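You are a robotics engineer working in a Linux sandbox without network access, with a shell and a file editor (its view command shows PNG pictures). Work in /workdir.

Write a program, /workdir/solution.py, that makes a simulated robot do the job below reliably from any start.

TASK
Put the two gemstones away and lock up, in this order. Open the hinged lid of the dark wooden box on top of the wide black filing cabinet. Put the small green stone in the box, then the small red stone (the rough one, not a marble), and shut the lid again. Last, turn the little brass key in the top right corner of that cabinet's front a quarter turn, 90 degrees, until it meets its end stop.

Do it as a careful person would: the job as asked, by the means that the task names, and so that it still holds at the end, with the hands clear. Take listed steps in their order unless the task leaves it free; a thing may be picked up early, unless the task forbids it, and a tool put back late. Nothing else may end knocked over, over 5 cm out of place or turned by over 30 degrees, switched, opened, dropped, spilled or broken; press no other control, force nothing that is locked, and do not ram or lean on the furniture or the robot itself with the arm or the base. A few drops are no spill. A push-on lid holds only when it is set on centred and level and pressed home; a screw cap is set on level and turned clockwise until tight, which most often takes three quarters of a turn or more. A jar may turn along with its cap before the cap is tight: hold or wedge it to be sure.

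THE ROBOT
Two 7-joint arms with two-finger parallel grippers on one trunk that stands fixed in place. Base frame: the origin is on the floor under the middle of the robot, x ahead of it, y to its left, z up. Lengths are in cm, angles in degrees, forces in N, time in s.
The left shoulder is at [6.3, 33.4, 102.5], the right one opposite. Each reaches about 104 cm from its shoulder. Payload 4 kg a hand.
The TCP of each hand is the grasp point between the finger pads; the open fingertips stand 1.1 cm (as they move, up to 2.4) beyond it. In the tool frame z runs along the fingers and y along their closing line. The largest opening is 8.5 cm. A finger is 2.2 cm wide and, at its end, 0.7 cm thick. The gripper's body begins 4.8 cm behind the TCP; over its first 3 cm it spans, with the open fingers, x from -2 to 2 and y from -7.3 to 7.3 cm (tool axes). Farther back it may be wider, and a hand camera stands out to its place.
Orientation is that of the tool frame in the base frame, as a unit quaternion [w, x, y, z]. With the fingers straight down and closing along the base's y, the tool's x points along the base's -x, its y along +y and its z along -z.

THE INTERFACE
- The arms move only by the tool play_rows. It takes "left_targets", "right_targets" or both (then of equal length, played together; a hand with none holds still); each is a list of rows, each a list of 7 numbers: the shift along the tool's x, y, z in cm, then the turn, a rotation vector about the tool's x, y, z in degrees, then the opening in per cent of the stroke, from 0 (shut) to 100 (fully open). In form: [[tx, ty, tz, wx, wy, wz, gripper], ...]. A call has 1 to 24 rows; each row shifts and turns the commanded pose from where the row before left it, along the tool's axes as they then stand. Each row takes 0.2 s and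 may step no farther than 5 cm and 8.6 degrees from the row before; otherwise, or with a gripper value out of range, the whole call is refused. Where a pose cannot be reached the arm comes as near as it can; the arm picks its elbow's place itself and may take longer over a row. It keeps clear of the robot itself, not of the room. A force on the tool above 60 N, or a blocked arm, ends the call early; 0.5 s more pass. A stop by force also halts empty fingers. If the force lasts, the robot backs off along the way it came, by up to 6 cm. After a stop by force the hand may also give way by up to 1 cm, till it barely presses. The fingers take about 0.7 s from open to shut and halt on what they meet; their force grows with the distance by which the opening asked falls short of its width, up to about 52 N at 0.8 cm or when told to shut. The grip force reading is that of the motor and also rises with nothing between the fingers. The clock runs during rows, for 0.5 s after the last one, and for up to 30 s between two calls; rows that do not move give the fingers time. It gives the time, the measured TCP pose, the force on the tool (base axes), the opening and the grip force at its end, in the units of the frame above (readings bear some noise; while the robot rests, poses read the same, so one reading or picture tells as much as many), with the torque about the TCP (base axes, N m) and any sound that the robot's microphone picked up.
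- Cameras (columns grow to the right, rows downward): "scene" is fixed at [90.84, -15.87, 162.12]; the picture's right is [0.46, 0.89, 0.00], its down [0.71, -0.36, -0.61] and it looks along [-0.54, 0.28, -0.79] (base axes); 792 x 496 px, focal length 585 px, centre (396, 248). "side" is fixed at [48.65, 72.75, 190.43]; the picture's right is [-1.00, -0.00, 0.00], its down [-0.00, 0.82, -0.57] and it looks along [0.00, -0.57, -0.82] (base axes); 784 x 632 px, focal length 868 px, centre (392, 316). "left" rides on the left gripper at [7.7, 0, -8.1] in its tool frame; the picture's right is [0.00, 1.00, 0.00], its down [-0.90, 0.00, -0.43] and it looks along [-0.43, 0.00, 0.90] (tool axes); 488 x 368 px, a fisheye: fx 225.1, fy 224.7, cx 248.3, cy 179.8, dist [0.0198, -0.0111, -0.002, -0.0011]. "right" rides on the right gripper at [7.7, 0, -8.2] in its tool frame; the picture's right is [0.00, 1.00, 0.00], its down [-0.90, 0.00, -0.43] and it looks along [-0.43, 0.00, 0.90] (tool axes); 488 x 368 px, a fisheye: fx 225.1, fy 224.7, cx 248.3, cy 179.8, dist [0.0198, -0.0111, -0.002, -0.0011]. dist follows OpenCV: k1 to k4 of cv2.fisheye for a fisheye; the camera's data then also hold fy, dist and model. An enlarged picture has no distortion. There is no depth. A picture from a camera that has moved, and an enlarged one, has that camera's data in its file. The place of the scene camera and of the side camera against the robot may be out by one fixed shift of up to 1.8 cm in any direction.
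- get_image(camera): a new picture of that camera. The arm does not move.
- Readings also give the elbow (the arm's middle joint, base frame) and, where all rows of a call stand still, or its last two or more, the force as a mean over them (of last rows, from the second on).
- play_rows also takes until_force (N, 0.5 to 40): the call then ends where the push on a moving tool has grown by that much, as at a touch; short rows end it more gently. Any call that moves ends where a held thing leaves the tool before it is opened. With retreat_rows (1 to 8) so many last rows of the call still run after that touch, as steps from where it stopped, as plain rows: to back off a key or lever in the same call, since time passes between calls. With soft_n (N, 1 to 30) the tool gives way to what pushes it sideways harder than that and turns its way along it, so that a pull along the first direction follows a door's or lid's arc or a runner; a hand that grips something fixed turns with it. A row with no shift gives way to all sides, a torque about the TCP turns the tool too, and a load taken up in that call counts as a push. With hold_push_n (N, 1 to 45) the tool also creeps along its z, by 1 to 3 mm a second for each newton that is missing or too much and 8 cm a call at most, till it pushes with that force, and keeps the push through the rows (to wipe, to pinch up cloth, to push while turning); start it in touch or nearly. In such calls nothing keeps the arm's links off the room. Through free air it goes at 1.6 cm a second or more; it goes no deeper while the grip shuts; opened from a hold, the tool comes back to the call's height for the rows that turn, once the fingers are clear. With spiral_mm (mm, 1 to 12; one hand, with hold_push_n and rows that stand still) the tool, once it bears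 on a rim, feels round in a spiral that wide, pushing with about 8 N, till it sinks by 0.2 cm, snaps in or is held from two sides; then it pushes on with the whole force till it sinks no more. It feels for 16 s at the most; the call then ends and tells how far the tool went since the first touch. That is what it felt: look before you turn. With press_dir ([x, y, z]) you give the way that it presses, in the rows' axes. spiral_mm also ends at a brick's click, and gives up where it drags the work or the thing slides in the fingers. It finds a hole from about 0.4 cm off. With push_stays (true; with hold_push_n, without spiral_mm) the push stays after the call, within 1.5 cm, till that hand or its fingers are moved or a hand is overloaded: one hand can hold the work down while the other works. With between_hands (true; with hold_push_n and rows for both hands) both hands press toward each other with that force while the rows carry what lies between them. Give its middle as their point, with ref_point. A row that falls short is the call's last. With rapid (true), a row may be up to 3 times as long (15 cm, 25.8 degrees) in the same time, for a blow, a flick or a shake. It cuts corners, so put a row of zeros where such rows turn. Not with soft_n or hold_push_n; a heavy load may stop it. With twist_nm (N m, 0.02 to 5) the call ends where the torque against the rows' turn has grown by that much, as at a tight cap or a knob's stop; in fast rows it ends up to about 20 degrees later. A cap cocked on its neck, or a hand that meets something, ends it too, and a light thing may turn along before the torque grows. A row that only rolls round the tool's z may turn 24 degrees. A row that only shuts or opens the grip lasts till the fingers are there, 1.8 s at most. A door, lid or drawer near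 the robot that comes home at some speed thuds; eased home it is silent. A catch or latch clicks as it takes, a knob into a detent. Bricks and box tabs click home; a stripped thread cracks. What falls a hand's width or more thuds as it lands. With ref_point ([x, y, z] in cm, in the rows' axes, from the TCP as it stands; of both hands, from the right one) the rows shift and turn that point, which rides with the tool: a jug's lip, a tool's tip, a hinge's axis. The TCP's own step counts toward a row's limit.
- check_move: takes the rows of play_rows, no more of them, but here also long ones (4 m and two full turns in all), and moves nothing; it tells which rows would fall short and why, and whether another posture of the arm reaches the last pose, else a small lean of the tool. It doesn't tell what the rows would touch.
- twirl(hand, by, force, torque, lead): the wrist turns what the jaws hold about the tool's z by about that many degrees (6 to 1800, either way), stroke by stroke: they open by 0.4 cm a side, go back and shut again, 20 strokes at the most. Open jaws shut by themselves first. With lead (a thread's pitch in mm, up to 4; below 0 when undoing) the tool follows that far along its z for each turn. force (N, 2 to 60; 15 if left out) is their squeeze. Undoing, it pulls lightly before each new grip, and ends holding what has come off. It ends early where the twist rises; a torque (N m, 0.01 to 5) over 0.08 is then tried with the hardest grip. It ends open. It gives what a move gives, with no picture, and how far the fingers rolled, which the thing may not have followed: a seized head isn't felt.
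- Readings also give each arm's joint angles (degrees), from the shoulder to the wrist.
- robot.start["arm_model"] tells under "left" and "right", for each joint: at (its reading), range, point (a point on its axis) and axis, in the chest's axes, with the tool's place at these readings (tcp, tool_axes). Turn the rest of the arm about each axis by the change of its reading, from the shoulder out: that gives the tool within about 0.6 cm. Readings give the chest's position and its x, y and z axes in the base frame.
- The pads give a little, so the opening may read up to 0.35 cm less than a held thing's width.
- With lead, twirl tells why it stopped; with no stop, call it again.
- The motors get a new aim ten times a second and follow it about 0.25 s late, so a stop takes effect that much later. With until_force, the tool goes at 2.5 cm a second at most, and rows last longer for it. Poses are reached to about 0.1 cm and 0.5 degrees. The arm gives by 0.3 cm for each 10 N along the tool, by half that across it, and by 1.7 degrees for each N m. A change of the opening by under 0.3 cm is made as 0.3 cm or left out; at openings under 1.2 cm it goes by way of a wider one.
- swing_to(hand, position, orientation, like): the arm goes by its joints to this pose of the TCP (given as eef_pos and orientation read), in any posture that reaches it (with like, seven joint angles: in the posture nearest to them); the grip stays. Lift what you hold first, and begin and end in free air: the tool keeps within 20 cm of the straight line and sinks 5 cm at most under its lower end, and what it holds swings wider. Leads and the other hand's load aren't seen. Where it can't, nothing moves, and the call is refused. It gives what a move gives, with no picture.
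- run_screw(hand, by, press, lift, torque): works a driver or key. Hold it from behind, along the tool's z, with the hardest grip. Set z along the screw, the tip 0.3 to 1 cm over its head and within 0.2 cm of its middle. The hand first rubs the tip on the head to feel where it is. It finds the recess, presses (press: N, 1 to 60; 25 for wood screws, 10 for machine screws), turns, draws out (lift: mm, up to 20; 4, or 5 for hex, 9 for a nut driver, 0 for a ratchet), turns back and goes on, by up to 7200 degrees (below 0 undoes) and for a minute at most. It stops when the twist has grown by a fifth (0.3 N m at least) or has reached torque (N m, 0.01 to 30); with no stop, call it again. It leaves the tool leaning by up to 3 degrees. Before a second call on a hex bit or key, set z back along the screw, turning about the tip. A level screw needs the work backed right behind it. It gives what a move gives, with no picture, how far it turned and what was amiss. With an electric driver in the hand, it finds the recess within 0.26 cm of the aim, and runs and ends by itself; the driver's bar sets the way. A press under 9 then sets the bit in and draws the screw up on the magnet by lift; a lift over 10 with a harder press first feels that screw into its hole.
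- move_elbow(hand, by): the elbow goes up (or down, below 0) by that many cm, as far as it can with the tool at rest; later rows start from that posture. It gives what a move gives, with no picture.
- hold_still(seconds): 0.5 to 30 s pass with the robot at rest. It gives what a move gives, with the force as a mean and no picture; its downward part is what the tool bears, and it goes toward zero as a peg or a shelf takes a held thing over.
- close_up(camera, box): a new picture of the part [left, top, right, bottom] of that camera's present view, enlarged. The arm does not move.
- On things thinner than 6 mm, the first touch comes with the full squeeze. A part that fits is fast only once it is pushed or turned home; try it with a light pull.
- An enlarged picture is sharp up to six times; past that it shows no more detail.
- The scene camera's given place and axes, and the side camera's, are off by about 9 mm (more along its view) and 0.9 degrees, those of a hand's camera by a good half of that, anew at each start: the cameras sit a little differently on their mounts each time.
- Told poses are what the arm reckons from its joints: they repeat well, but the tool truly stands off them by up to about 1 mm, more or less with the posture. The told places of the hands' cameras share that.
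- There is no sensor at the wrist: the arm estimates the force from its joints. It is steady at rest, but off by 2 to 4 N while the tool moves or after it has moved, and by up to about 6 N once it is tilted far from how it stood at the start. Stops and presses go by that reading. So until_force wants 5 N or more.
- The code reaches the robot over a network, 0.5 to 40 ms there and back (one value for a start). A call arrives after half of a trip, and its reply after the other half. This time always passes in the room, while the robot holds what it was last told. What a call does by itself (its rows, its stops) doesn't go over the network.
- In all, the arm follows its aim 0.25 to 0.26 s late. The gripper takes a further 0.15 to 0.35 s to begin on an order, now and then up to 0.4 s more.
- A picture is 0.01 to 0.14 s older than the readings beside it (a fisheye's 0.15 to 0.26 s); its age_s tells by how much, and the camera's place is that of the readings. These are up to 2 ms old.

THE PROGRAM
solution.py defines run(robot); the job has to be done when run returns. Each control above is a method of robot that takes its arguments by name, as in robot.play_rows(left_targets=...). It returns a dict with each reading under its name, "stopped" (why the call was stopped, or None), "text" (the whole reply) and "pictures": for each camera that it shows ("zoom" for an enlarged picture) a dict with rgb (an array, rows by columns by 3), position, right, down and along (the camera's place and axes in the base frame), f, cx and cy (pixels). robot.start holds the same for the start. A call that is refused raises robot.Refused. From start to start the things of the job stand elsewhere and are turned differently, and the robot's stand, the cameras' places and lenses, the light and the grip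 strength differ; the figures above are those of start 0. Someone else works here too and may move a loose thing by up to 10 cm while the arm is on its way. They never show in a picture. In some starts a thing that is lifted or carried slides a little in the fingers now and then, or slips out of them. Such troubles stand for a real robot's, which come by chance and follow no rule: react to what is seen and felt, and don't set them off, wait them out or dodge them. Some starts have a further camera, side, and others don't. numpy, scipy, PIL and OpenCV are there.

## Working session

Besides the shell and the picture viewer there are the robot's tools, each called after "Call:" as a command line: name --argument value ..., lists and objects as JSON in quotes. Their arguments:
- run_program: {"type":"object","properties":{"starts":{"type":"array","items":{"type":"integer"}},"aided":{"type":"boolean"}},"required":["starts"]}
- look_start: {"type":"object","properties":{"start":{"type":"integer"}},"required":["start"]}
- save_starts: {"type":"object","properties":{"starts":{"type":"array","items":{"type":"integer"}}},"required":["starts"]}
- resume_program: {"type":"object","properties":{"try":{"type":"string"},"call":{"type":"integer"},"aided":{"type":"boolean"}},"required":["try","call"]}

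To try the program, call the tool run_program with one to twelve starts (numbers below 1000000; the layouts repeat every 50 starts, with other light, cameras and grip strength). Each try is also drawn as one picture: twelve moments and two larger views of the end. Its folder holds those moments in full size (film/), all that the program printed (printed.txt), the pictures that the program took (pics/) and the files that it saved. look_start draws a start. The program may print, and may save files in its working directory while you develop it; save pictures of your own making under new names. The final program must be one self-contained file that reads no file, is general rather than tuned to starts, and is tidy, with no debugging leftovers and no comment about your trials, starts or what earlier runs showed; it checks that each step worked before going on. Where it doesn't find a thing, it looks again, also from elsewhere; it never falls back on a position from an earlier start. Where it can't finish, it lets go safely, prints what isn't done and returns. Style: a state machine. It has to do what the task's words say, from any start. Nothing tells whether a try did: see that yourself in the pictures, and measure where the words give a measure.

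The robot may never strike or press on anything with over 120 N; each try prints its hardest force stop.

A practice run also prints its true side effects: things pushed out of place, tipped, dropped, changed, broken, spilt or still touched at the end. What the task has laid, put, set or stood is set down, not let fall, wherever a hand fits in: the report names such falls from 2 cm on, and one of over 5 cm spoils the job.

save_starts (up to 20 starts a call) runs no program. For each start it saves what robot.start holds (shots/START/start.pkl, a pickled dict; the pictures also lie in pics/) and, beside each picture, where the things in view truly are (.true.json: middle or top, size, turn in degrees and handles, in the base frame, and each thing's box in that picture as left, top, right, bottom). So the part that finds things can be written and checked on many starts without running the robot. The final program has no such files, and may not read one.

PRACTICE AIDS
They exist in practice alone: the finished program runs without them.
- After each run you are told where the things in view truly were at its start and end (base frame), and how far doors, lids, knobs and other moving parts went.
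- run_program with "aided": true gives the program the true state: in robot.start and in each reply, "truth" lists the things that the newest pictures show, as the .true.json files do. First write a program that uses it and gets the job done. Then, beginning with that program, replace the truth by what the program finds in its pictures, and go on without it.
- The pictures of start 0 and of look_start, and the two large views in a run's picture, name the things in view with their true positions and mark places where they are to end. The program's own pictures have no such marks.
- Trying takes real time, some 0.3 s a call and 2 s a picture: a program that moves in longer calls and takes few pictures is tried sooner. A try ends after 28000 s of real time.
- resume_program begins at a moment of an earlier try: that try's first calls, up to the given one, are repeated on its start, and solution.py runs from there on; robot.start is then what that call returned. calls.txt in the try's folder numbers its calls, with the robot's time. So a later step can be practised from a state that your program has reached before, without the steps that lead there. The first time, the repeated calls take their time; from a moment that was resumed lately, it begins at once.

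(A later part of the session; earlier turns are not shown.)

```bash
cd /workdir; ls; ls src tools runs view | head -120; cat src/10_geometry.py
```

```text
pics
runs
shots
solution.py
src
start0
tools
view
runs:
003_start4
004_start4
005_start16
005_start4
006_start1
007_start32
007_start5
008_start0
008_start103
008_start118
008_start132
008_start52
008_start64
008_start69
008_start78

src:
10_geometry.py
20_planning.py

tools:
base.py
e1.py
e2.py
e3.py
e4.py
e5.py
e6.py
kin.py
mont.py
plantest.py
summ.py
util.py

view:
m1.png
m2.png
m3.png
"""Puts the two gemstones into the keepsake box, shuts its lid and turns the cabinet's key.

Lengths are in cm and angles in degrees; poses are 4 x 4 matrices in the base frame.
The file has five parts: geometry, planning, vision, the arms, and the job's state machine.
"""
import itertools
from collections import Counter
from dataclasses import dataclass, field, replace

import cv2
import numpy as np
from scipy.optimize import least_squares
from scipy.spatial import cKDTree
from scipy.spatial.transform import Rotation

X, Y, Z = np.eye(3)

# Sizes of the things. Where they stand is always found in the pictures.
BOX_HALF, BOX_HEIGHT, BOX_WALL, BOX_FLOOR = 7.0, 10.0, 0.6, 0.75
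HINGE = np.array([-7.0, 0.0, 10.1])                  # in the box's frame, whose x points to the tab
LID_MIDDLE, LID_HALF = np.array([7.0, 0.0, 0.7]), np.array([7.15, 7.15, 0.7])    # in the lid's frame
TAB_MIDDLE, TAB_HALF = np.array([14.7, 0.0, 0.4]), np.array([0.5, 1.5, 0.25])
CABINET_DEPTH, CABINET_WIDTH, TRAY_DEPTH = 62.0, 47.0, 11.0
BOW_OUT, BOW_HALF = 2.0, np.array([1.1, 0.15, 1.1])
GOBLET_PROFILE = ((0.0, 2.0, 4.9), (2.0, 8.5, 3.0), (8.5, 11.0, 4.6), (11.0, 13.5, 6.1), (13.5, 17.3, 7.0))
DISH_RADIUS, DISH_HEIGHT = 3.8, 2.3
STONE_HEIGHT = 1.85

# The robot.
STROKE, PAD_HALF_WIDTH, PAD_THICKNESS, PAD_LENGTH = 8.52, 1.1, 0.65, 3.75
WRIST_BACK, WRIST_REACH = 31.0, 72.7


class Trouble(Exception):
    """A step did not work out; the state machine decides what to do about it."""


# ---------------------------------------------------------------- geometry

def unit(v):
    return v / np.linalg.norm(v, axis=-1, keepdims=True)


def shift(offset):
    offset = np.asarray(offset, float)
    pose = np.tile(np.eye(4), offset.shape[:-1] + (1, 1))
    pose[..., :3, 3] = offset
    return pose


def spin(axis, degrees):
    vectors = np.radians(degrees)[..., None] * axis
    pose = shift(np.zeros(vectors.shape))
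    pose[..., :3, :3] = Rotation.from_rotvec(vectors.reshape(-1, 3)).as_matrix().reshape(vectors.shape + (3,))
    return pose


def along(axis, lengths):
    return shift(np.asarray(lengths, float)[..., None] * axis)


def place_of(pose):
    return pose[..., :3, 3]


def apply(pose, points):
    """Carries points from the pose's own frame into the outer one."""
    points = np.asarray(points)
    if points.ndim == 1:
        return pose[..., :3, :3] @ points + place_of(pose)
    return points @ np.swapaxes(pose[..., :3, :3], -1, -2) + place_of(pose)[..., None, :]


def turn_between(a, b):
    """The rotation vector from pose a to pose b, in a's axes."""
    return Rotation.from_matrix(a[:3, :3].T @ b[:3, :3]).as_rotvec(degrees=True)


def grid(*axes):
    return [values.ravel() for values in np.meshgrid(*axes, indexing="ij")]


def hand_down(heading, tilt):
    """Fingers down with the camera towards heading, then tipped towards it by tilt."""
    return spin(Z, heading) @ spin(Y, -np.asarray(tilt, float)) @ spin(X, 180.0)


def outside(excess):
    """Signed distance from how far a point exceeds a solid along each of its axes."""
    return np.sqrt(sum(np.maximum(e, 0) ** 2 for e in excess)) + np.minimum(np.maximum.reduce(excess), 0)


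@dataclass
class Block:
    frame: np.ndarray
    half: np.ndarray

    def local(self, points):
        return (points - place_of(self.frame)) @ self.frame[:3, :3]

    def distance(self, points):
        return outside(list(np.moveaxis(np.abs(self.local(points)) - self.half, -1, 0)))

    def hides(self, points, eye):
        """Whether the block lies between the eye and each point."""
        start = self.local(eye)
        span = self.local(points) - start + 1e-9
        low, high = (-self.half - start) / span, (self.half - start) / span
        enter, leave = np.minimum(low, high).max(-1), np.maximum(low, high).min(-1)
        return (enter < leave) & (enter < 1) & (leave > 0)


class Walls(Block):
    """The four walls of an open box."""

    def distance(self, points):
        x, y, z = np.moveaxis(np.abs(self.local(points)) - self.half, -1, 0)
        ring = outside([x + 1.4, y + 1.4]) - 1.4
        return outside([np.abs(ring + BOX_WALL / 2) - BOX_WALL / 2, z])


@dataclass
class Column:
    foot: np.ndarray
    height: float
    radius: float

    def distance(self, points):
        x, y, z = np.moveaxis(points - self.foot, -1, 0)
        return outside([np.hypot(x, y) - self.radius, np.abs(z - self.height / 2) - self.height / 2])


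class Cloud:
    """Balls of one size round a set of points."""

    def __init__(self, points, radius):
        self.tree, self.radius = cKDTree(points), radius

    def distance(self, points):
        return np.minimum(self.tree.query(points, distance_upper_bound=self.radius + 12)[0], 99) - self.radius


def block_between(frame, low, high):
    low, high = np.array(low, float), np.array(high, float)
    return Block(frame @ shift((low + high) / 2), (high - low) / 2)


def clearance(centres, radii, solids):
    """The least distance between balls (on the last axis but one) and solids."""
    least = np.full(centres.shape[:-2], 99.0)
    for solid in solids:
        least = np.minimum(least, (solid.distance(centres) - radii).min(-1))
    return least


@dataclass
class Box:
    frame: np.ndarray       # on the cabinet's top under the box's middle, x towards the tab
    angle: float = 0.0      # of the lid

    def lid_frame(self, angle=None):
        return self.frame @ shift(HINGE) @ spin(Y, -np.asarray(self.angle if angle is None else angle, float))

    def lid(self):
        return Block(self.lid_frame() @ shift(LID_MIDDLE), LID_HALF)

    def tab(self):
        return Block(self.lid_frame() @ shift(TAB_MIDDLE), TAB_HALF)

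    def body(self, kind=Block):
        return kind(self.frame @ along(Z, BOX_HEIGHT / 2), np.array([BOX_HALF, BOX_HALF, BOX_HEIGHT / 2]))

    def holds(self, point):
        return np.abs(self.body().local(point)[:2]).max() < BOX_HALF - BOX_WALL


@dataclass
class Stone:
    name: str
    length: float
    width: float
    hues: tuple             # the range of its colour on the hue circle
    middle: np.ndarray = None
    heading: float = 0.0    # of its long side

    def solid(self):
        return Column(self.middle - Z * STONE_HEIGHT / 2, STONE_HEIGHT, self.length / 2)

    def breadth(self, heading):
        off = np.radians(heading - self.heading)
        return np.hypot(self.length * np.cos(off), self.width * np.sin(off))


@dataclass
class Scene:
    """What has been found so far."""
    cabinet: np.ndarray = None      # the top's front right corner, x to the back and y to the left
    box: Box = None
    stones: list = field(default_factory=list)
    clutter: dict = field(default_factory=dict)

    def top(self):
        return self.cabinet[2, 3]

    def furniture(self):
        """The cabinet, and the space behind and beside it that the arms stay out of."""
        if self.cabinet is None:
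            return []
        return [block_between(self.cabinet, (0, 0, -100), (CABINET_DEPTH, 120, 0)),
                block_between(self.cabinet, (CABINET_DEPTH - TRAY_DEPTH, -100, -100), (120, 120, 100)),
                block_between(self.cabinet, (2, CABINET_WIDTH + 1, 0), (120, 120, 100)),
                block_between(self.cabinet, (28, -120, -100), (120, -45, 100))]

    def solids(self, but=(), lid=True, furniture=True):
        found = list(itertools.chain(*self.clutter.values())) + (self.furniture() if furniture else [])
        if self.box:
            found += [self.box.body(Walls)] + ([self.box.lid(), self.box.tab()] if lid else [])
        return found + [s.solid() for s in self.stones if s.middle is not None and s.name not in but]


def link_angle(gap):
    return np.arcsin((gap / 2 - 0.57) / 5.75)


def fingertip(gap):
    """How far the fingertips stand beyond the TCP at this opening."""
    return 5.75 * np.cos(link_angle(gap)) - 3.3


def hand_balls(gap, fingers=True):
    """The hand as balls in the tool's frame: (centres, radii)."""
    y, tip, swing = gap / 2, fingertip(gap), 0.7 - link_angle(gap)
    knuckle = (3.06 + 3.15 * np.cos(swing) + 0.37 * np.sin(swing), 3.15 * np.sin(swing) - 0.37 * np.cos(swing) - 8.35)
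    joint = (y + 2.55, tip - 5.1)
    mirrored = [(0.65, (y + 1.0, tip - 4.3), joint, 0.7), (0.5, joint, knuckle, 0.7),
                (1.25, knuckle, (3.06, -8.35), 0.7), (1.3, (y + 0.75, tip - 4.6), (1.32, -7.75), 0.65),
                (0.0, (1.0, -6.3), (2.2, -9.5), 1.7), (1.9, (1.9, -11.3), (1.9, -11.3), 1.3)]
    if fingers:
        mirrored += [(0.8, (y + 0.33, tip - 0.33), (y + 0.33, tip - PAD_LENGTH), 0.36),
                     (0.0, (y + 0.7, tip - 1.3), (y + 0.7, tip - PAD_LENGTH), 0.7)]
    rods = [((i * x, j * a[0], a[1]), (i * x, j * b[0], b[1]), r)
            for x, a, b, r in mirrored for i in ((1, -1) if x else (1,)) for j in (1, -1)]
    rods += [((-4.85, side, -8.9), (-4.85, side, -11.4), 0.8) for side in (0.8, -0.8)]
    rods += [((8.0, 0, -9.9), (8.0, 0, -9.9), 1.9), ((4.0, 0, -12.1), (6.5, 0, -10.8), 0.8),
             ((6.2, -3, -15.2), (6.2, 3, -15.2), 1.9), ((0, 0, -13.8), (0, 0, -18), 4.0),
             ((0, 0, -22), (0, 0, -26), 4.6)]
    centres, radii = [], []
    for a, b, r in rods:
        count = 1 + int(np.ceil(np.linalg.norm(np.subtract(a, b)) / max(1.3 * r, 0.9)))
        centres.extend(np.linspace(a, b, count))
        radii.extend([r] * count)
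    return np.array(centres), np.array(radii)


def hand_clearance(poses, balls, solids):
    return clearance(apply(poses, balls[0]), balls[1], solids)


def pads(gap):
    """The two finger pads as blocks in the tool's frame."""
    half = np.array([PAD_HALF_WIDTH, PAD_THICKNESS / 2, PAD_LENGTH / 2])
    return [Block(shift([0, side * (gap / 2 + half[1]), fingertip(gap) - half[2]]), half) for side in (1, -1)]


class Chain:
    """The kinematics of one arm, for many postures at once."""

    def __init__(self, start, side):
        model = start["arm_model"][side]
        chest = shift(start["chest position"])
        chest[:3, :3] = np.transpose(start["chest axes"])
        self.zero, self.limits = np.array(model["at"]), np.array(model["range"])
        self.points = apply(chest, np.array(model["point"]))
        self.axes = unit(np.array(model["axis"]) @ chest[:3, :3].T)
        self.crosses = np.array([np.cross(axis, np.eye(3)).T for axis in self.axes])
        self.tool = read_pose(start, side)
        self.shoulder = self.points[1]
        self.trunk = [block_between(chest, (-9, -48, -36), (16, 48, -28)), Column(apply(chest, [-6, 0, -30.]), 100, 6)]

    def forward(self, joints):
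        """The tool's poses, and each joint's place and axis."""
        angles = np.radians(joints - self.zero)[..., None, None]
        steps = np.eye(3) + np.sin(angles) * self.crosses + (1 - np.cos(angles)) * (self.crosses @ self.crosses)
        pose = shift(np.zeros(joints.shape[:-1] + (3,)))
        places, axes = [], []
        for j, point in enumerate(self.points):
            places.append(apply(pose, point))
            axes.append(pose[..., :3, :3] @ self.axes[j])
            pose[..., :3, :3] = pose[..., :3, :3] @ steps[..., j, :, :]
            pose[..., :3, 3] = places[-1] - pose[..., :3, :3] @ point
        return pose @ self.tool, np.stack(places, -2), np.stack(axes, -2)

    def inverse(self, poses, joints, rounds, pull=0.0):
        """Postures near the given ones that reach the poses, and what they miss by.

        With pull, the arm's spare freedom is used to centre its joints and raise its elbow.
        """
        for count in range(rounds + 1):
            tool, places, axes = self.forward(joints)
            twist = Rotation.from_matrix(poses[:, :3, :3] @ np.swapaxes(tool[:, :3, :3], 1, 2)).as_rotvec()
            error = np.concatenate([place_of(poses) - place_of(tool), 25 * twist], 1)
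            if count == rounds:
                return joints, np.linalg.norm(error, axis=1)
            rates = np.concatenate([np.cross(axes, place_of(tool)[:, None] - places), 25 * axes], 2)
            wish = np.zeros_like(joints)
            if pull and count < rounds - 5:
                centred = (joints - self.limits.mean(1)) / (np.ptp(self.limits, axis=1) / 2)
                wish = -pull * centred ** 5
                wish[:, :3] += pull / 100 * np.cross(axes[:, :3], places[:, 3:4] - places[:, :3])[..., 2]
            error = error - np.einsum("nj,njk->nk", wish, rates)
            amounts = np.linalg.solve(np.swapaxes(rates, 1, 2) @ rates + 0.3 * np.eye(6), error[..., None])
            step = np.degrees(wish + (rates @ amounts)[..., 0])
            step *= np.minimum(1, 25 / (np.abs(step).max(1, keepdims=True) + 1e-9))
            joints = np.clip(joints + step, self.limits[:, 0] + 2, self.limits[:, 1] - 2)

    def track(self, paths, joints):
        """The postures along each path, from postures at the paths' beginnings, and the worst miss."""
        postures, worst = [], np.zeros(len(paths))
        for k in range(paths.shape[1]):
            joints, miss = self.inverse(paths[:, k], joints, 5)
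            postures.append(joints)
            worst = np.maximum(worst, miss)
        return np.stack(postures, 1), worst

    def margin(self, joints):
        return np.minimum(joints - self.limits[:, 0], self.limits[:, 1] - joints).min(-1)

    def stretch(self, poses):
        """How far the wrist would be beyond its reach."""
        return np.linalg.norm(apply(poses, -WRIST_BACK * Z) - self.shoulder, axis=-1) - WRIST_REACH

    def link_balls(self, joints):
        """The wrist, the forearm and the outer half of the upper arm as balls."""
        places = self.forward(joints)[1]
        forearm = np.linspace(places[..., 5, :], places[..., 3, :], 8, axis=-2)
        upper = np.linspace(places[..., 3, :], places[..., 2, :], 5, axis=-2)[..., 1:, :]
        return np.concatenate([forearm, upper], -2), np.array([6.0] + [4.8] * 5 + [5.5, 7.0, 5.5, 5, 5, 5])


def read_pose(reply, side):
    pose = shift(reply[side + "_eef_pos"])
    pose[:3, :3] = Rotation.from_quat(np.roll(reply[side + "_orientation"], -1)).as_matrix()
    return pose
```

```bash
cd /workdir; cat src/20_planning.py; cat tools/plantest.py
```

```text
# ---------------------------------------------------------------- planning

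@dataclass
class Plan:
    poses: np.ndarray       # the path, from the stand-off on
    joints: np.ndarray      # the posture at its beginning
    cost: float
    gap: float = 0.0        # the opening on the way in
    detail: object = None


def shortage(value, wanted):
    """0 where a value is as large as wanted, and 1 where there is nothing of it."""
    return np.maximum(1 - value / wanted, 0)


def cheapest(plans):
    return min((plan for plan in plans if plan), key=lambda plan: plan.cost, default=None)


def pick_path(arm, paths, costs, solids, tries=240):
    """Of many tool paths, the cheapest that the arm can follow in one posture; its index is the detail."""
    chain = arm.chain
    costs = np.where(chain.stretch(paths).max(1) < 0, costs, np.inf)
    order = [i for i in np.argsort(costs)[:tries] if np.isfinite(costs[i])]
    best = None
    for begin in range(0, len(order), 30):
        if best and best.cost < costs[order[begin]] + 0.5:
            break
        seeds = arm.seeds()
        index = np.repeat(order[begin:begin + 30], len(seeds))
        joints, miss = chain.inverse(paths[index, 0], np.tile(seeds, (len(index) // len(seeds), 1)), 24, pull=0.5)
        index, joints = index[miss < 0.1], joints[miss < 0.1]
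        if not len(index):
            continue
        postures, miss = chain.track(paths[index], joints)
        margin = chain.margin(postures).min(1)
        jump = np.abs(np.diff(postures, axis=1)).max((1, 2), initial=0)
        bend = np.abs(postures[..., 5]).min(1)
        room = clearance(*chain.link_balls(postures), solids + chain.trunk).min(1)
        total = (costs[index] + 3 * shortage(margin, 25) ** 2 + 2 * shortage(bend, 25) + 4 * shortage(room, 4) ** 2
                 + (postures[:, 0, 5] < 0) + np.abs(joints - arm.ready).sum(1) / 400)
        total[(miss > 0.1) | (margin < 8) | (jump > 40) | (room < 0.7)] = np.inf
        i = total.argmin()
        if np.isfinite(total[i]) and (not best or total[i] < best.cost):
            best = Plan(paths[index[i]], joints[i], total[i], detail=index[i])
    return best


def stand_off(pose, distances, way=None):
    """Poses that lead up to a pose: along the tool, or along a given way."""
    way = -pose[..., :3, 2] if way is None else way
    return shift(np.asarray(distances, float)[:, None] * way[..., None, :]) @ pose[..., None, :, :]


@dataclass
class Pinch:
    """A hold on the tab by its two ends, on which the hand pivots while the lid swings.

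    The pitch is the hand's angle about the hinge, from the lid's normal towards the tab; the lean
    tips the hand along the hinge; bite is how far the pads reach past the pivot, across and along them.
    """
    roll: float
    lean: float
    pitches: tuple
    angles: tuple
    pivot: tuple = (15.0, 0.0, 0.4)
    bite: tuple = (0.5, 0.5)

    def gap(self):
        return 2 * TAB_HALF[1] * np.cos(np.radians(self.lean)) + 0.6 * abs(np.sin(np.radians(self.lean)))

    def in_lid(self, pitch):
        depth = fingertip(self.gap()) - self.bite[1] - TAB_HALF[1] * abs(np.sin(np.radians(self.lean)))
        across = (PAD_HALF_WIDTH - self.bite[0]) * np.cos(np.radians(self.roll))
        return (shift(self.pivot) @ spin(Y, pitch) @ spin(X, self.lean) @ hand_down(self.roll, 0)
                @ shift([across, 0, -depth]))

    def poses(self, box, angles):
        part = (np.asarray(angles) - self.angles[0]) / (self.angles[1] - self.angles[0])
        return box.lid_frame(angles) @ self.in_lid(self.pitches[0] + part * (self.pitches[1] - self.pitches[0]))


def deepest_bites(lean, pitches):
    """For each pair of pitches, the firmest pivot and bite that keep the pads off the lid between them."""
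    pivots = ((14.95, 0.0, 0.4), (15.07, 0.0, 0.53), (15.07, 0.0, 0.27))
    holds = list(itertools.product(pivots, itertools.product(*[(0.14, 0.22, 0.3, 0.4, 0.55, 0.8)] * 2)))
    lid = Block(shift(LID_MIDDLE), LID_HALF)
    free, firmness = [], []
    for pivot, bite in holds:
        pinch = Pinch(0.0, lean, (0, 0), (0, 1), pivot, bite)
        x, y, z = grid(np.linspace(-1, 1, 15), (-1, 1), np.linspace(-1, 1, 25))
        rim = np.stack([x, y, z], -1)[(abs(x) == 1) | (z == 1)]
        points = np.concatenate([apply(pad.frame, rim * pad.half) for pad in pads(pinch.gap())])
        free.append(lid.distance(apply(pinch.in_lid(pitches), points)).min(1) > 0.1)
        firmness.append(min(bite) + 0.1 * max(bite) + TAB_MIDDLE[0] + TAB_HALF[0] - pivot[0])
    blocked = np.cumsum(np.pad(~np.array(free), ((0, 0), (1, 0))), 1)
    found = {}
    for i, j in itertools.combinations_with_replacement(range(len(pitches)), 2):
        scores = np.where(blocked[:, j + 1] == blocked[:, i], firmness, 0)
        if scores.max() > 0:
            found[pitches[i], pitches[j]] = found[pitches[j], pitches[i]] = (scores.max(), *holds[scores.argmax()])
    return found


def plan_lid(arm, scene, targets):
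    """A pinch that takes the lid to one of the target angles; the first of them is liked best."""
    box, solids = scene.box, scene.solids(lid=False)
    pitches = np.array([-42, -38, -34, -29, -22, -12, 0, 12, 24, 40, 56, 72, 88, 102, 114, 124, 133, 141, 148.0])
    leans = (0, 10, 19, 27, 34, 40)
    bites = {lean: deepest_bites(lean, pitches) for lean in leans}
    best = None
    for target in targets:
        handicap = abs(target - targets[0]) / 4
        if best and best.cost < handicap + 2:
            break
        angles = np.linspace(box.angle, target, 9)
        pinches, paths, costs = [], [], []
        for lean, side, roll in itertools.product(leans, (1, -1), (0.0, 180.0)):
            for pair, (firmness, pivot, bite) in bites[lean].items() if lean or side > 0 else ():
                pivoting = (pair[1] - pair[0]) / (target - box.angle)
                if not -0.15 <= pivoting <= 1.4:
                    continue
                pinch = Pinch(roll, side * lean, pair, (box.angle, target), pivot, bite)
                swing = pinch.poses(box, angles)
                path = np.concatenate([stand_off(swing[0], [4]), swing, stand_off(swing[-1], [3])])
                if arm.chain.stretch(path).max() < 0 and path[:, 2, 2].max() < 0.35:
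                    pinches.append(pinch)
                    paths.append(path)
                    costs.append(handicap + 12 * shortage(firmness, 0.8) ** 2 + (lean / 22) ** 2 + abs(pivoting)
                                 + 2 * shortage(path[:, 2, 2].max() * -1, 0.5) ** 2)
        if not paths:
            continue
        keep = np.argsort(costs)[:700]
        pinches, paths, costs = [pinches[i] for i in keep], np.array(paths)[keep], np.array(costs)[keep]
        balls = hand_balls(4.2, fingers=False)
        room = hand_clearance(paths, balls, solids).min(1)
        to_lid = np.linalg.inv(box.lid_frame(angles)) @ paths[:, 1:-1]
        off_lid = hand_clearance(to_lid, balls, [Block(shift(LID_MIDDLE), LID_HALF)]).min(1)
        off_box = hand_clearance(paths, hand_balls(3.0), [box.body(Walls)]).min(1)
        costs += 5 * shortage(room, 2.0) ** 2 + 2 * shortage(off_lid, 0.6) ** 2
        costs[(room < 0.35) | (off_lid < 0.1) | (off_box < 0.05)] = np.inf
        plan = pick_path(arm, paths, costs, scene.solids(lid=False))
        if plan:
            best = cheapest([best, replace(plan, gap=pinches[plan.detail].gap() + 1.4, detail=pinches[plan.detail])])
    return best


def stone_grasps(stone, top, heading, tilt):
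    """Tool poses that hold a lying stone, with the fingertips just off the cabinet's top."""
    tip = fingertip(stone.breadth(heading + 90))
    sine, cosine = np.sin(np.radians(tilt)), np.cos(np.radians(tilt))
    slide = np.clip(0.8 * np.tan(np.radians(tilt)), -0.6, 0.6)
    depth = (stone.middle[2] - top - 0.3 - PAD_HALF_WIDTH * abs(sine) - abs(slide * sine) * -1) / cosine
    return shift(stone.middle) @ hand_down(heading, tilt) @ shift(np.stack([slide, 0 * tip, depth - tip], -1))


def plan_pick(arm, scene, stone, near=None):
    """A way to a lying stone; with near, one that begins close to that pose."""
    heading, tilt, spare, upward = grid(stone.heading + np.arange(0, 360, 10), np.arange(-50, 51, 10), (2.2, 1.2), (0, 1))
    grasps = stone_grasps(stone, scene.top(), heading, tilt)
    way = unit(np.where(upward[:, None] > 0, Z, -grasps[:, :3, 2]))
    paths = stand_off(grasps, [9, 6, 3, 1.5, 0], way)
    breadth = stone.breadth(heading + 90)
    gaps = np.round((breadth + spare) * 2) / 2
    others = scene.solids(but=[stone.name], furniture=False) + scene.furniture()[1:]
    room, above = np.full(len(paths), -1.0), np.zeros(len(paths))
    for gap in np.unique(gaps):
        some = (gaps == gap) & (arm.chain.stretch(paths).max(1) < 0)
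        room[some] = hand_clearance(paths[some], hand_balls(gap), others).min(1)
        above[some] = hand_clearance(grasps[some], hand_balls(gap, fingers=False), scene.furniture()[:1])
    askew = np.radians(heading - stone.heading)
    costs = (1.2 * np.sin(2 * askew) ** 2 + 2 * (breadth - stone.width) + (tilt / 30) ** 2 + (2.2 - spare)
             + 6 * shortage(room, 2.0) ** 2 + 0.1 * upward)
    if near is not None:
        costs += Rotation.from_matrix(near[:3, :3].T @ grasps[:, :3, :3]).magnitude() * 2
    costs[(room < 0.25) | (above < 0.8)] = np.inf
    plan = pick_path(arm, paths, costs, scene.solids())
    return plan and replace(plan, gap=gaps[plan.detail], detail=(heading[plan.detail], tilt[plan.detail]))


def stone_sag(poses, stone, held):
    """How far a held stone reaches below its middle; held is its frame in the tool's."""
    upward = (poses @ held)[..., 2, :3]
    return np.linalg.norm(upward * [stone.length / 2, stone.width / 2, STONE_HEIGHT / 2], axis=-1)


def plan_stow(arm, scene, stone, held, gap):
    """A way into the box that brings the held stone as near to its floor as the hand fits."""
    box, rng = scene.box, np.random.default_rng(1)
    floor = box.frame[2, 3] + BOX_FLOOR
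    balls = hand_balls(gap + 0.8)
    inside = [s for s in scene.stones if s.name != stone.name and s.middle is not None and box.holds(s.middle)]
    outer = [solid for solid in scene.solids(but=[s.name for s in scene.stones]) if not isinstance(solid, Walls)]
    outer = [solid for solid in outer if solid.distance(apply(box.frame, 14 * Z)) < 30]
    to_shoulder = arm.chain.shoulder - place_of(box.frame)
    away = np.degrees(np.arctan2(-to_shoulder[1], -to_shoulder[0]))

    def rate(values):
        x, y, lift, heading, tilt, lean, upward = values.T
        poses = hand_down(heading, tilt) @ spin(X, lean)
        middle = apply(box.frame, np.stack([x, y, 0 * x], -1))
        middle[:, 2] = floor + stone_sag(poses, stone, held) + np.abs(lift)
        poses = shift(middle - apply(poses, place_of(held))) @ poses
        way = unit(upward.clip(0, 1)[:, None] * Z - (1 - upward.clip(0, 1))[:, None] * poses[:, :3, 2])
        paths = np.concatenate([stand_off(along(Z, 0.8) @ poses, [13.5, 9, 6, 3, 0], way), poses[:, None]], 1)
        carried = apply(paths, place_of(held))[..., None, :]
        walls = np.minimum(hand_clearance(paths, balls, [box.body(Walls)]),
                           clearance(carried, stone.length / 2 - 0.2, [box.body(Walls), box.lid()])).min(1)
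        room = hand_clearance(paths[:, ::2], balls, outer).min(1)
        room = np.minimum(room, hand_clearance(poses, balls, [box.lid()]))
        tips = apply(poses, balls[0])[..., 2].min(1) - 0.36 - floor
        stretch = arm.chain.stretch(paths).max(1)
        apart = np.min([np.linalg.norm((middle - s.middle)[:, :2], axis=1) for s in inside] or [np.hypot(x, y) * 1.3], 0)
        beside = hand_clearance(poses, balls, [s.solid() for s in inside])
        costs = (2.5 * np.abs(lift) + 5 * shortage(walls, 0.8) ** 2 + 5 * shortage(room, 1.2) ** 2
                 + 6 * shortage(tips, 0.3) * 0.3 + (4 if inside else 1.5) * shortage(apart, 4.0) + 0.5 * shortage(beside, 0.3).clip(0, 3)
                 + (tilt / 45) ** 2 + (lean / 25) ** 2 + 2 * np.maximum(stretch + 1.0, 0))
        return paths, costs, (walls > 0.25) & (room > 0.3) & (stretch < 0) & (np.abs(lift) < 4)

    paths, costs, lifts = [], [], []
    facing = np.degrees(np.arctan2(box.frame[1, 0], box.frame[0, 0]))
    for heading in facing + np.arange(45, 360, 90):
        mean = np.array([0, 0, 0.3, heading, 12 * np.cos(np.radians(heading - away)), 0, 0.3])
        spread = np.array([2, 2, 0.8, 15, 18, 10, 0.4])
        for _ in range(9):
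            values = mean + spread * rng.standard_normal((130, 7))
            path, cost, fits = rate(values)
            elite = values[np.argsort(cost)[:16]]
            mean, spread = elite.mean(0), 0.35 * spread + 0.75 * elite.std(0)
            keep = [i for i in np.argsort(cost)[:4] if fits[i]]
            paths.extend(path[keep])
            costs.extend(cost[keep])
            lifts.extend(np.abs(values[keep, 2]))
    plan = pick_path(arm, np.array(paths), np.array(costs), scene.solids()) if paths else None
    return plan and replace(plan, gap=gap, detail=lifts[plan.detail])


def key_poses(key, slope, roll, angles):
    """Tool poses that hold the key's bow while it turns; key is the bow's middle, x into the lock."""
    sine, cosine = np.sin(np.radians(slope)), np.cos(np.radians(slope))
    bite = 0.9
    back = bite * cosine + PAD_HALF_WIDTH * sine - 0.9
    return (key @ spin(X, angles) @ along(X, -max(back, 0)) @ hand_down(0.0, 90 - slope) @ spin(Z, roll)
            @ along(Z, bite - fingertip(0.3)))


def plan_key(arm, scene, key, begin):
    slopes, rolls = grid((0, 10, 20, 30, 40, 50), (0.0, 180.0))
    turns = [key_poses(key, slope, roll, np.linspace(begin, 98, 8)) for slope, roll in zip(slopes, rolls)]
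    paths = np.array([np.concatenate([stand_off(t[0], [7, 3]), t, stand_off(t[-1], [3, 7])]) for t in turns])
    room = hand_clearance(paths, hand_balls(2.5, fingers=False), scene.solids() + arm.chain.trunk).min(1)
    costs = np.where(room > 0.8, (slopes / 35) ** 2 + 4 * shortage(room, 3) ** 2 + rolls / 180, np.inf)
    plan = pick_path(arm, paths, costs, scene.solids())
    return plan and replace(plan, gap=2.5, detail=(slopes[plan.detail], rolls[plan.detail]))


def plan_transit(chain, begin, end, ready, balls, solids):
    """Postures to swing through from one posture to another, clear of the solids."""
    rng = np.random.default_rng(2)
    parts = np.linspace(0, 1, 14)[:, None]

    def rooms(joints):
        hand = hand_clearance(chain.forward(joints)[0], balls, solids)
        return np.minimum(hand, clearance(*chain.link_balls(joints), solids))

    def rate(routes):
        joints = routes[:, :-1, None] + parts * np.diff(routes, axis=1)[:, :, None]
        joints = joints.reshape(len(routes), -1, 7)
        tool = place_of(chain.forward(joints)[0])
        from_ends = [np.abs(joints - posture).max(-1) for posture in (begin, end)]
        wanted = np.minimum.reduce([np.full(joints.shape[:2], 2.5)] + [r + d / 8 for r, d in zip(at_ends, from_ends)])
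        lack = np.maximum(wanted - rooms(joints), 0).max(1)
        length = np.linalg.norm(np.diff(tool, axis=1), axis=-1).sum(1)
        return lack, length / 10 + np.abs(np.diff(routes, axis=1)).max(-1).sum(1) / 60 + 8 * lack

    at_ends = rooms(np.array([begin, end])) - 0.1
    if rate(np.array([[begin, end]]))[0][0] == 0:
        return [end]
    best, mean, spread = None, np.linspace(begin, end, 4)[1:3], np.full((2, 7), 14.0)
    for count in range(12):
        vias = mean + spread * rng.standard_normal((36, 2, 7))
        if count == 0:
            homeward = np.array([1, 1, 1, 1, 0.5, 0.5, 0]) * (ready - mean)
            vias = 0.4 * vias + 0.6 * mean + rng.uniform(0, 1, (36, 1, 1)) * homeward
        vias = np.clip(vias, chain.limits[:, 0] + 10, chain.limits[:, 1] - 10)
        lack, cost = rate(np.concatenate([np.tile(begin, (36, 1, 1)), vias, np.tile(end, (36, 1, 1))], 1))
        elite = np.argsort(cost)[:6]
        mean, spread = vias[elite].mean(0), 0.5 * spread + 0.5 * vias[elite].std(0)
        if best is None or cost[elite[0]] < best[0]:
            best = cost[elite[0]], lack[elite[0]], vias[elite[0]]
        if count >= 3 and best[1] < 0.3:
            break
    if best[1] > 1.5:
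        raise Trouble("no clear way for the arm")
    return [*best[2], end]

import sys,time,pickle,json,glob
exec(open('/workdir/src/10_geometry.py').read()); exec(open('/workdir/src/20_planning.py').read())
def truth(i):
    T={}
    for f in glob.glob(f'/workdir/shots/{i%50}/pics/*.true.json'):
        for t in json.load(open(f))['things']: T[t['name']]=t
    return T
class FakeArm:
    def __init__(s,start,side):
        s.side=side; s.chain=Chain(start,side); sg=1 if side=='left' else -1
        q=s.chain.zero.copy(); q[6]-=180
        s.ready=s.chain.inverse((shift([38,sg*27,110])@hand_down(0.,36))[None],q[None],60,pull=.5)[0][0]
    def seeds(s):
        base=np.array([s.ready]*6); base[:,1]=30; base[:,3]=70; base[:,0]=15; base[:,2]=0; base[:,4]=0; base[:,5]=55
        base[:,6]=[-120,0,120,-120,0,120]; base[3:,5]=-45
        return base
def make(i,lay=None):
    T=truth(i); key=np.array(T['filing cabinet key']['pivot']); b=T['keepsake box']
    sc=Scene(cabinet=shift([key[0],key[1]-3.5,72]))
    sc.box=Box(shift([*b['centre'][:2],72])@spin(Z,b['yaw']-90.))
    for n,nn,L,W in(('green','malachite stone',3.5,2.7),('red','jasper stone',4.0,3.1)):
        sc.stones.append(Stone(n,L,W,(),np.array(T[nn]['centre']),T[nn]['yaw']))
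    k=key*[1,1,0]
    sc.clutter['goblet']=[Column(k+[33.5,20.5,72+a],b-a,r) for a,b,r in GOBLET_PROFILE]
    sc.clutter['dish']=[Column(k+[6,38.5,72],DISH_HEIGHT,DISH_RADIUS)]
    sc.clutter['rings']=[Column(k+[28,50.5,99],28,15)]
    return sc,key
start=pickle.load(open('/workdir/shots/0/start.pkl','rb')); A={s:FakeArm(start,s) for s in('left','right')}
np.set_printoptions(precision=1,suppress=True,linewidth=200)
if __name__=='__main__':
    print(A['left'].ready,A['right'].ready)
    for i in map(int,sys.argv[2:]) if len(sys.argv)>2 else range(40):
        sc,key=make(i); t=time.time()
        if sys.argv[1]=='lid':
            p=plan_lid(A['right'],sc,(97,90,82,74))
            d=p and p.detail
            print(i,p and f"c{p.cost:.1f} roll{d.roll:.0f} lean{d.lean} pitch{np.array(d.pitches)} to{d.angles[1]} piv{d.pivot[2]} bite{d.bite} q{p.joints.round()}",f't{time.time()-t:.1f}',flush=True)
```

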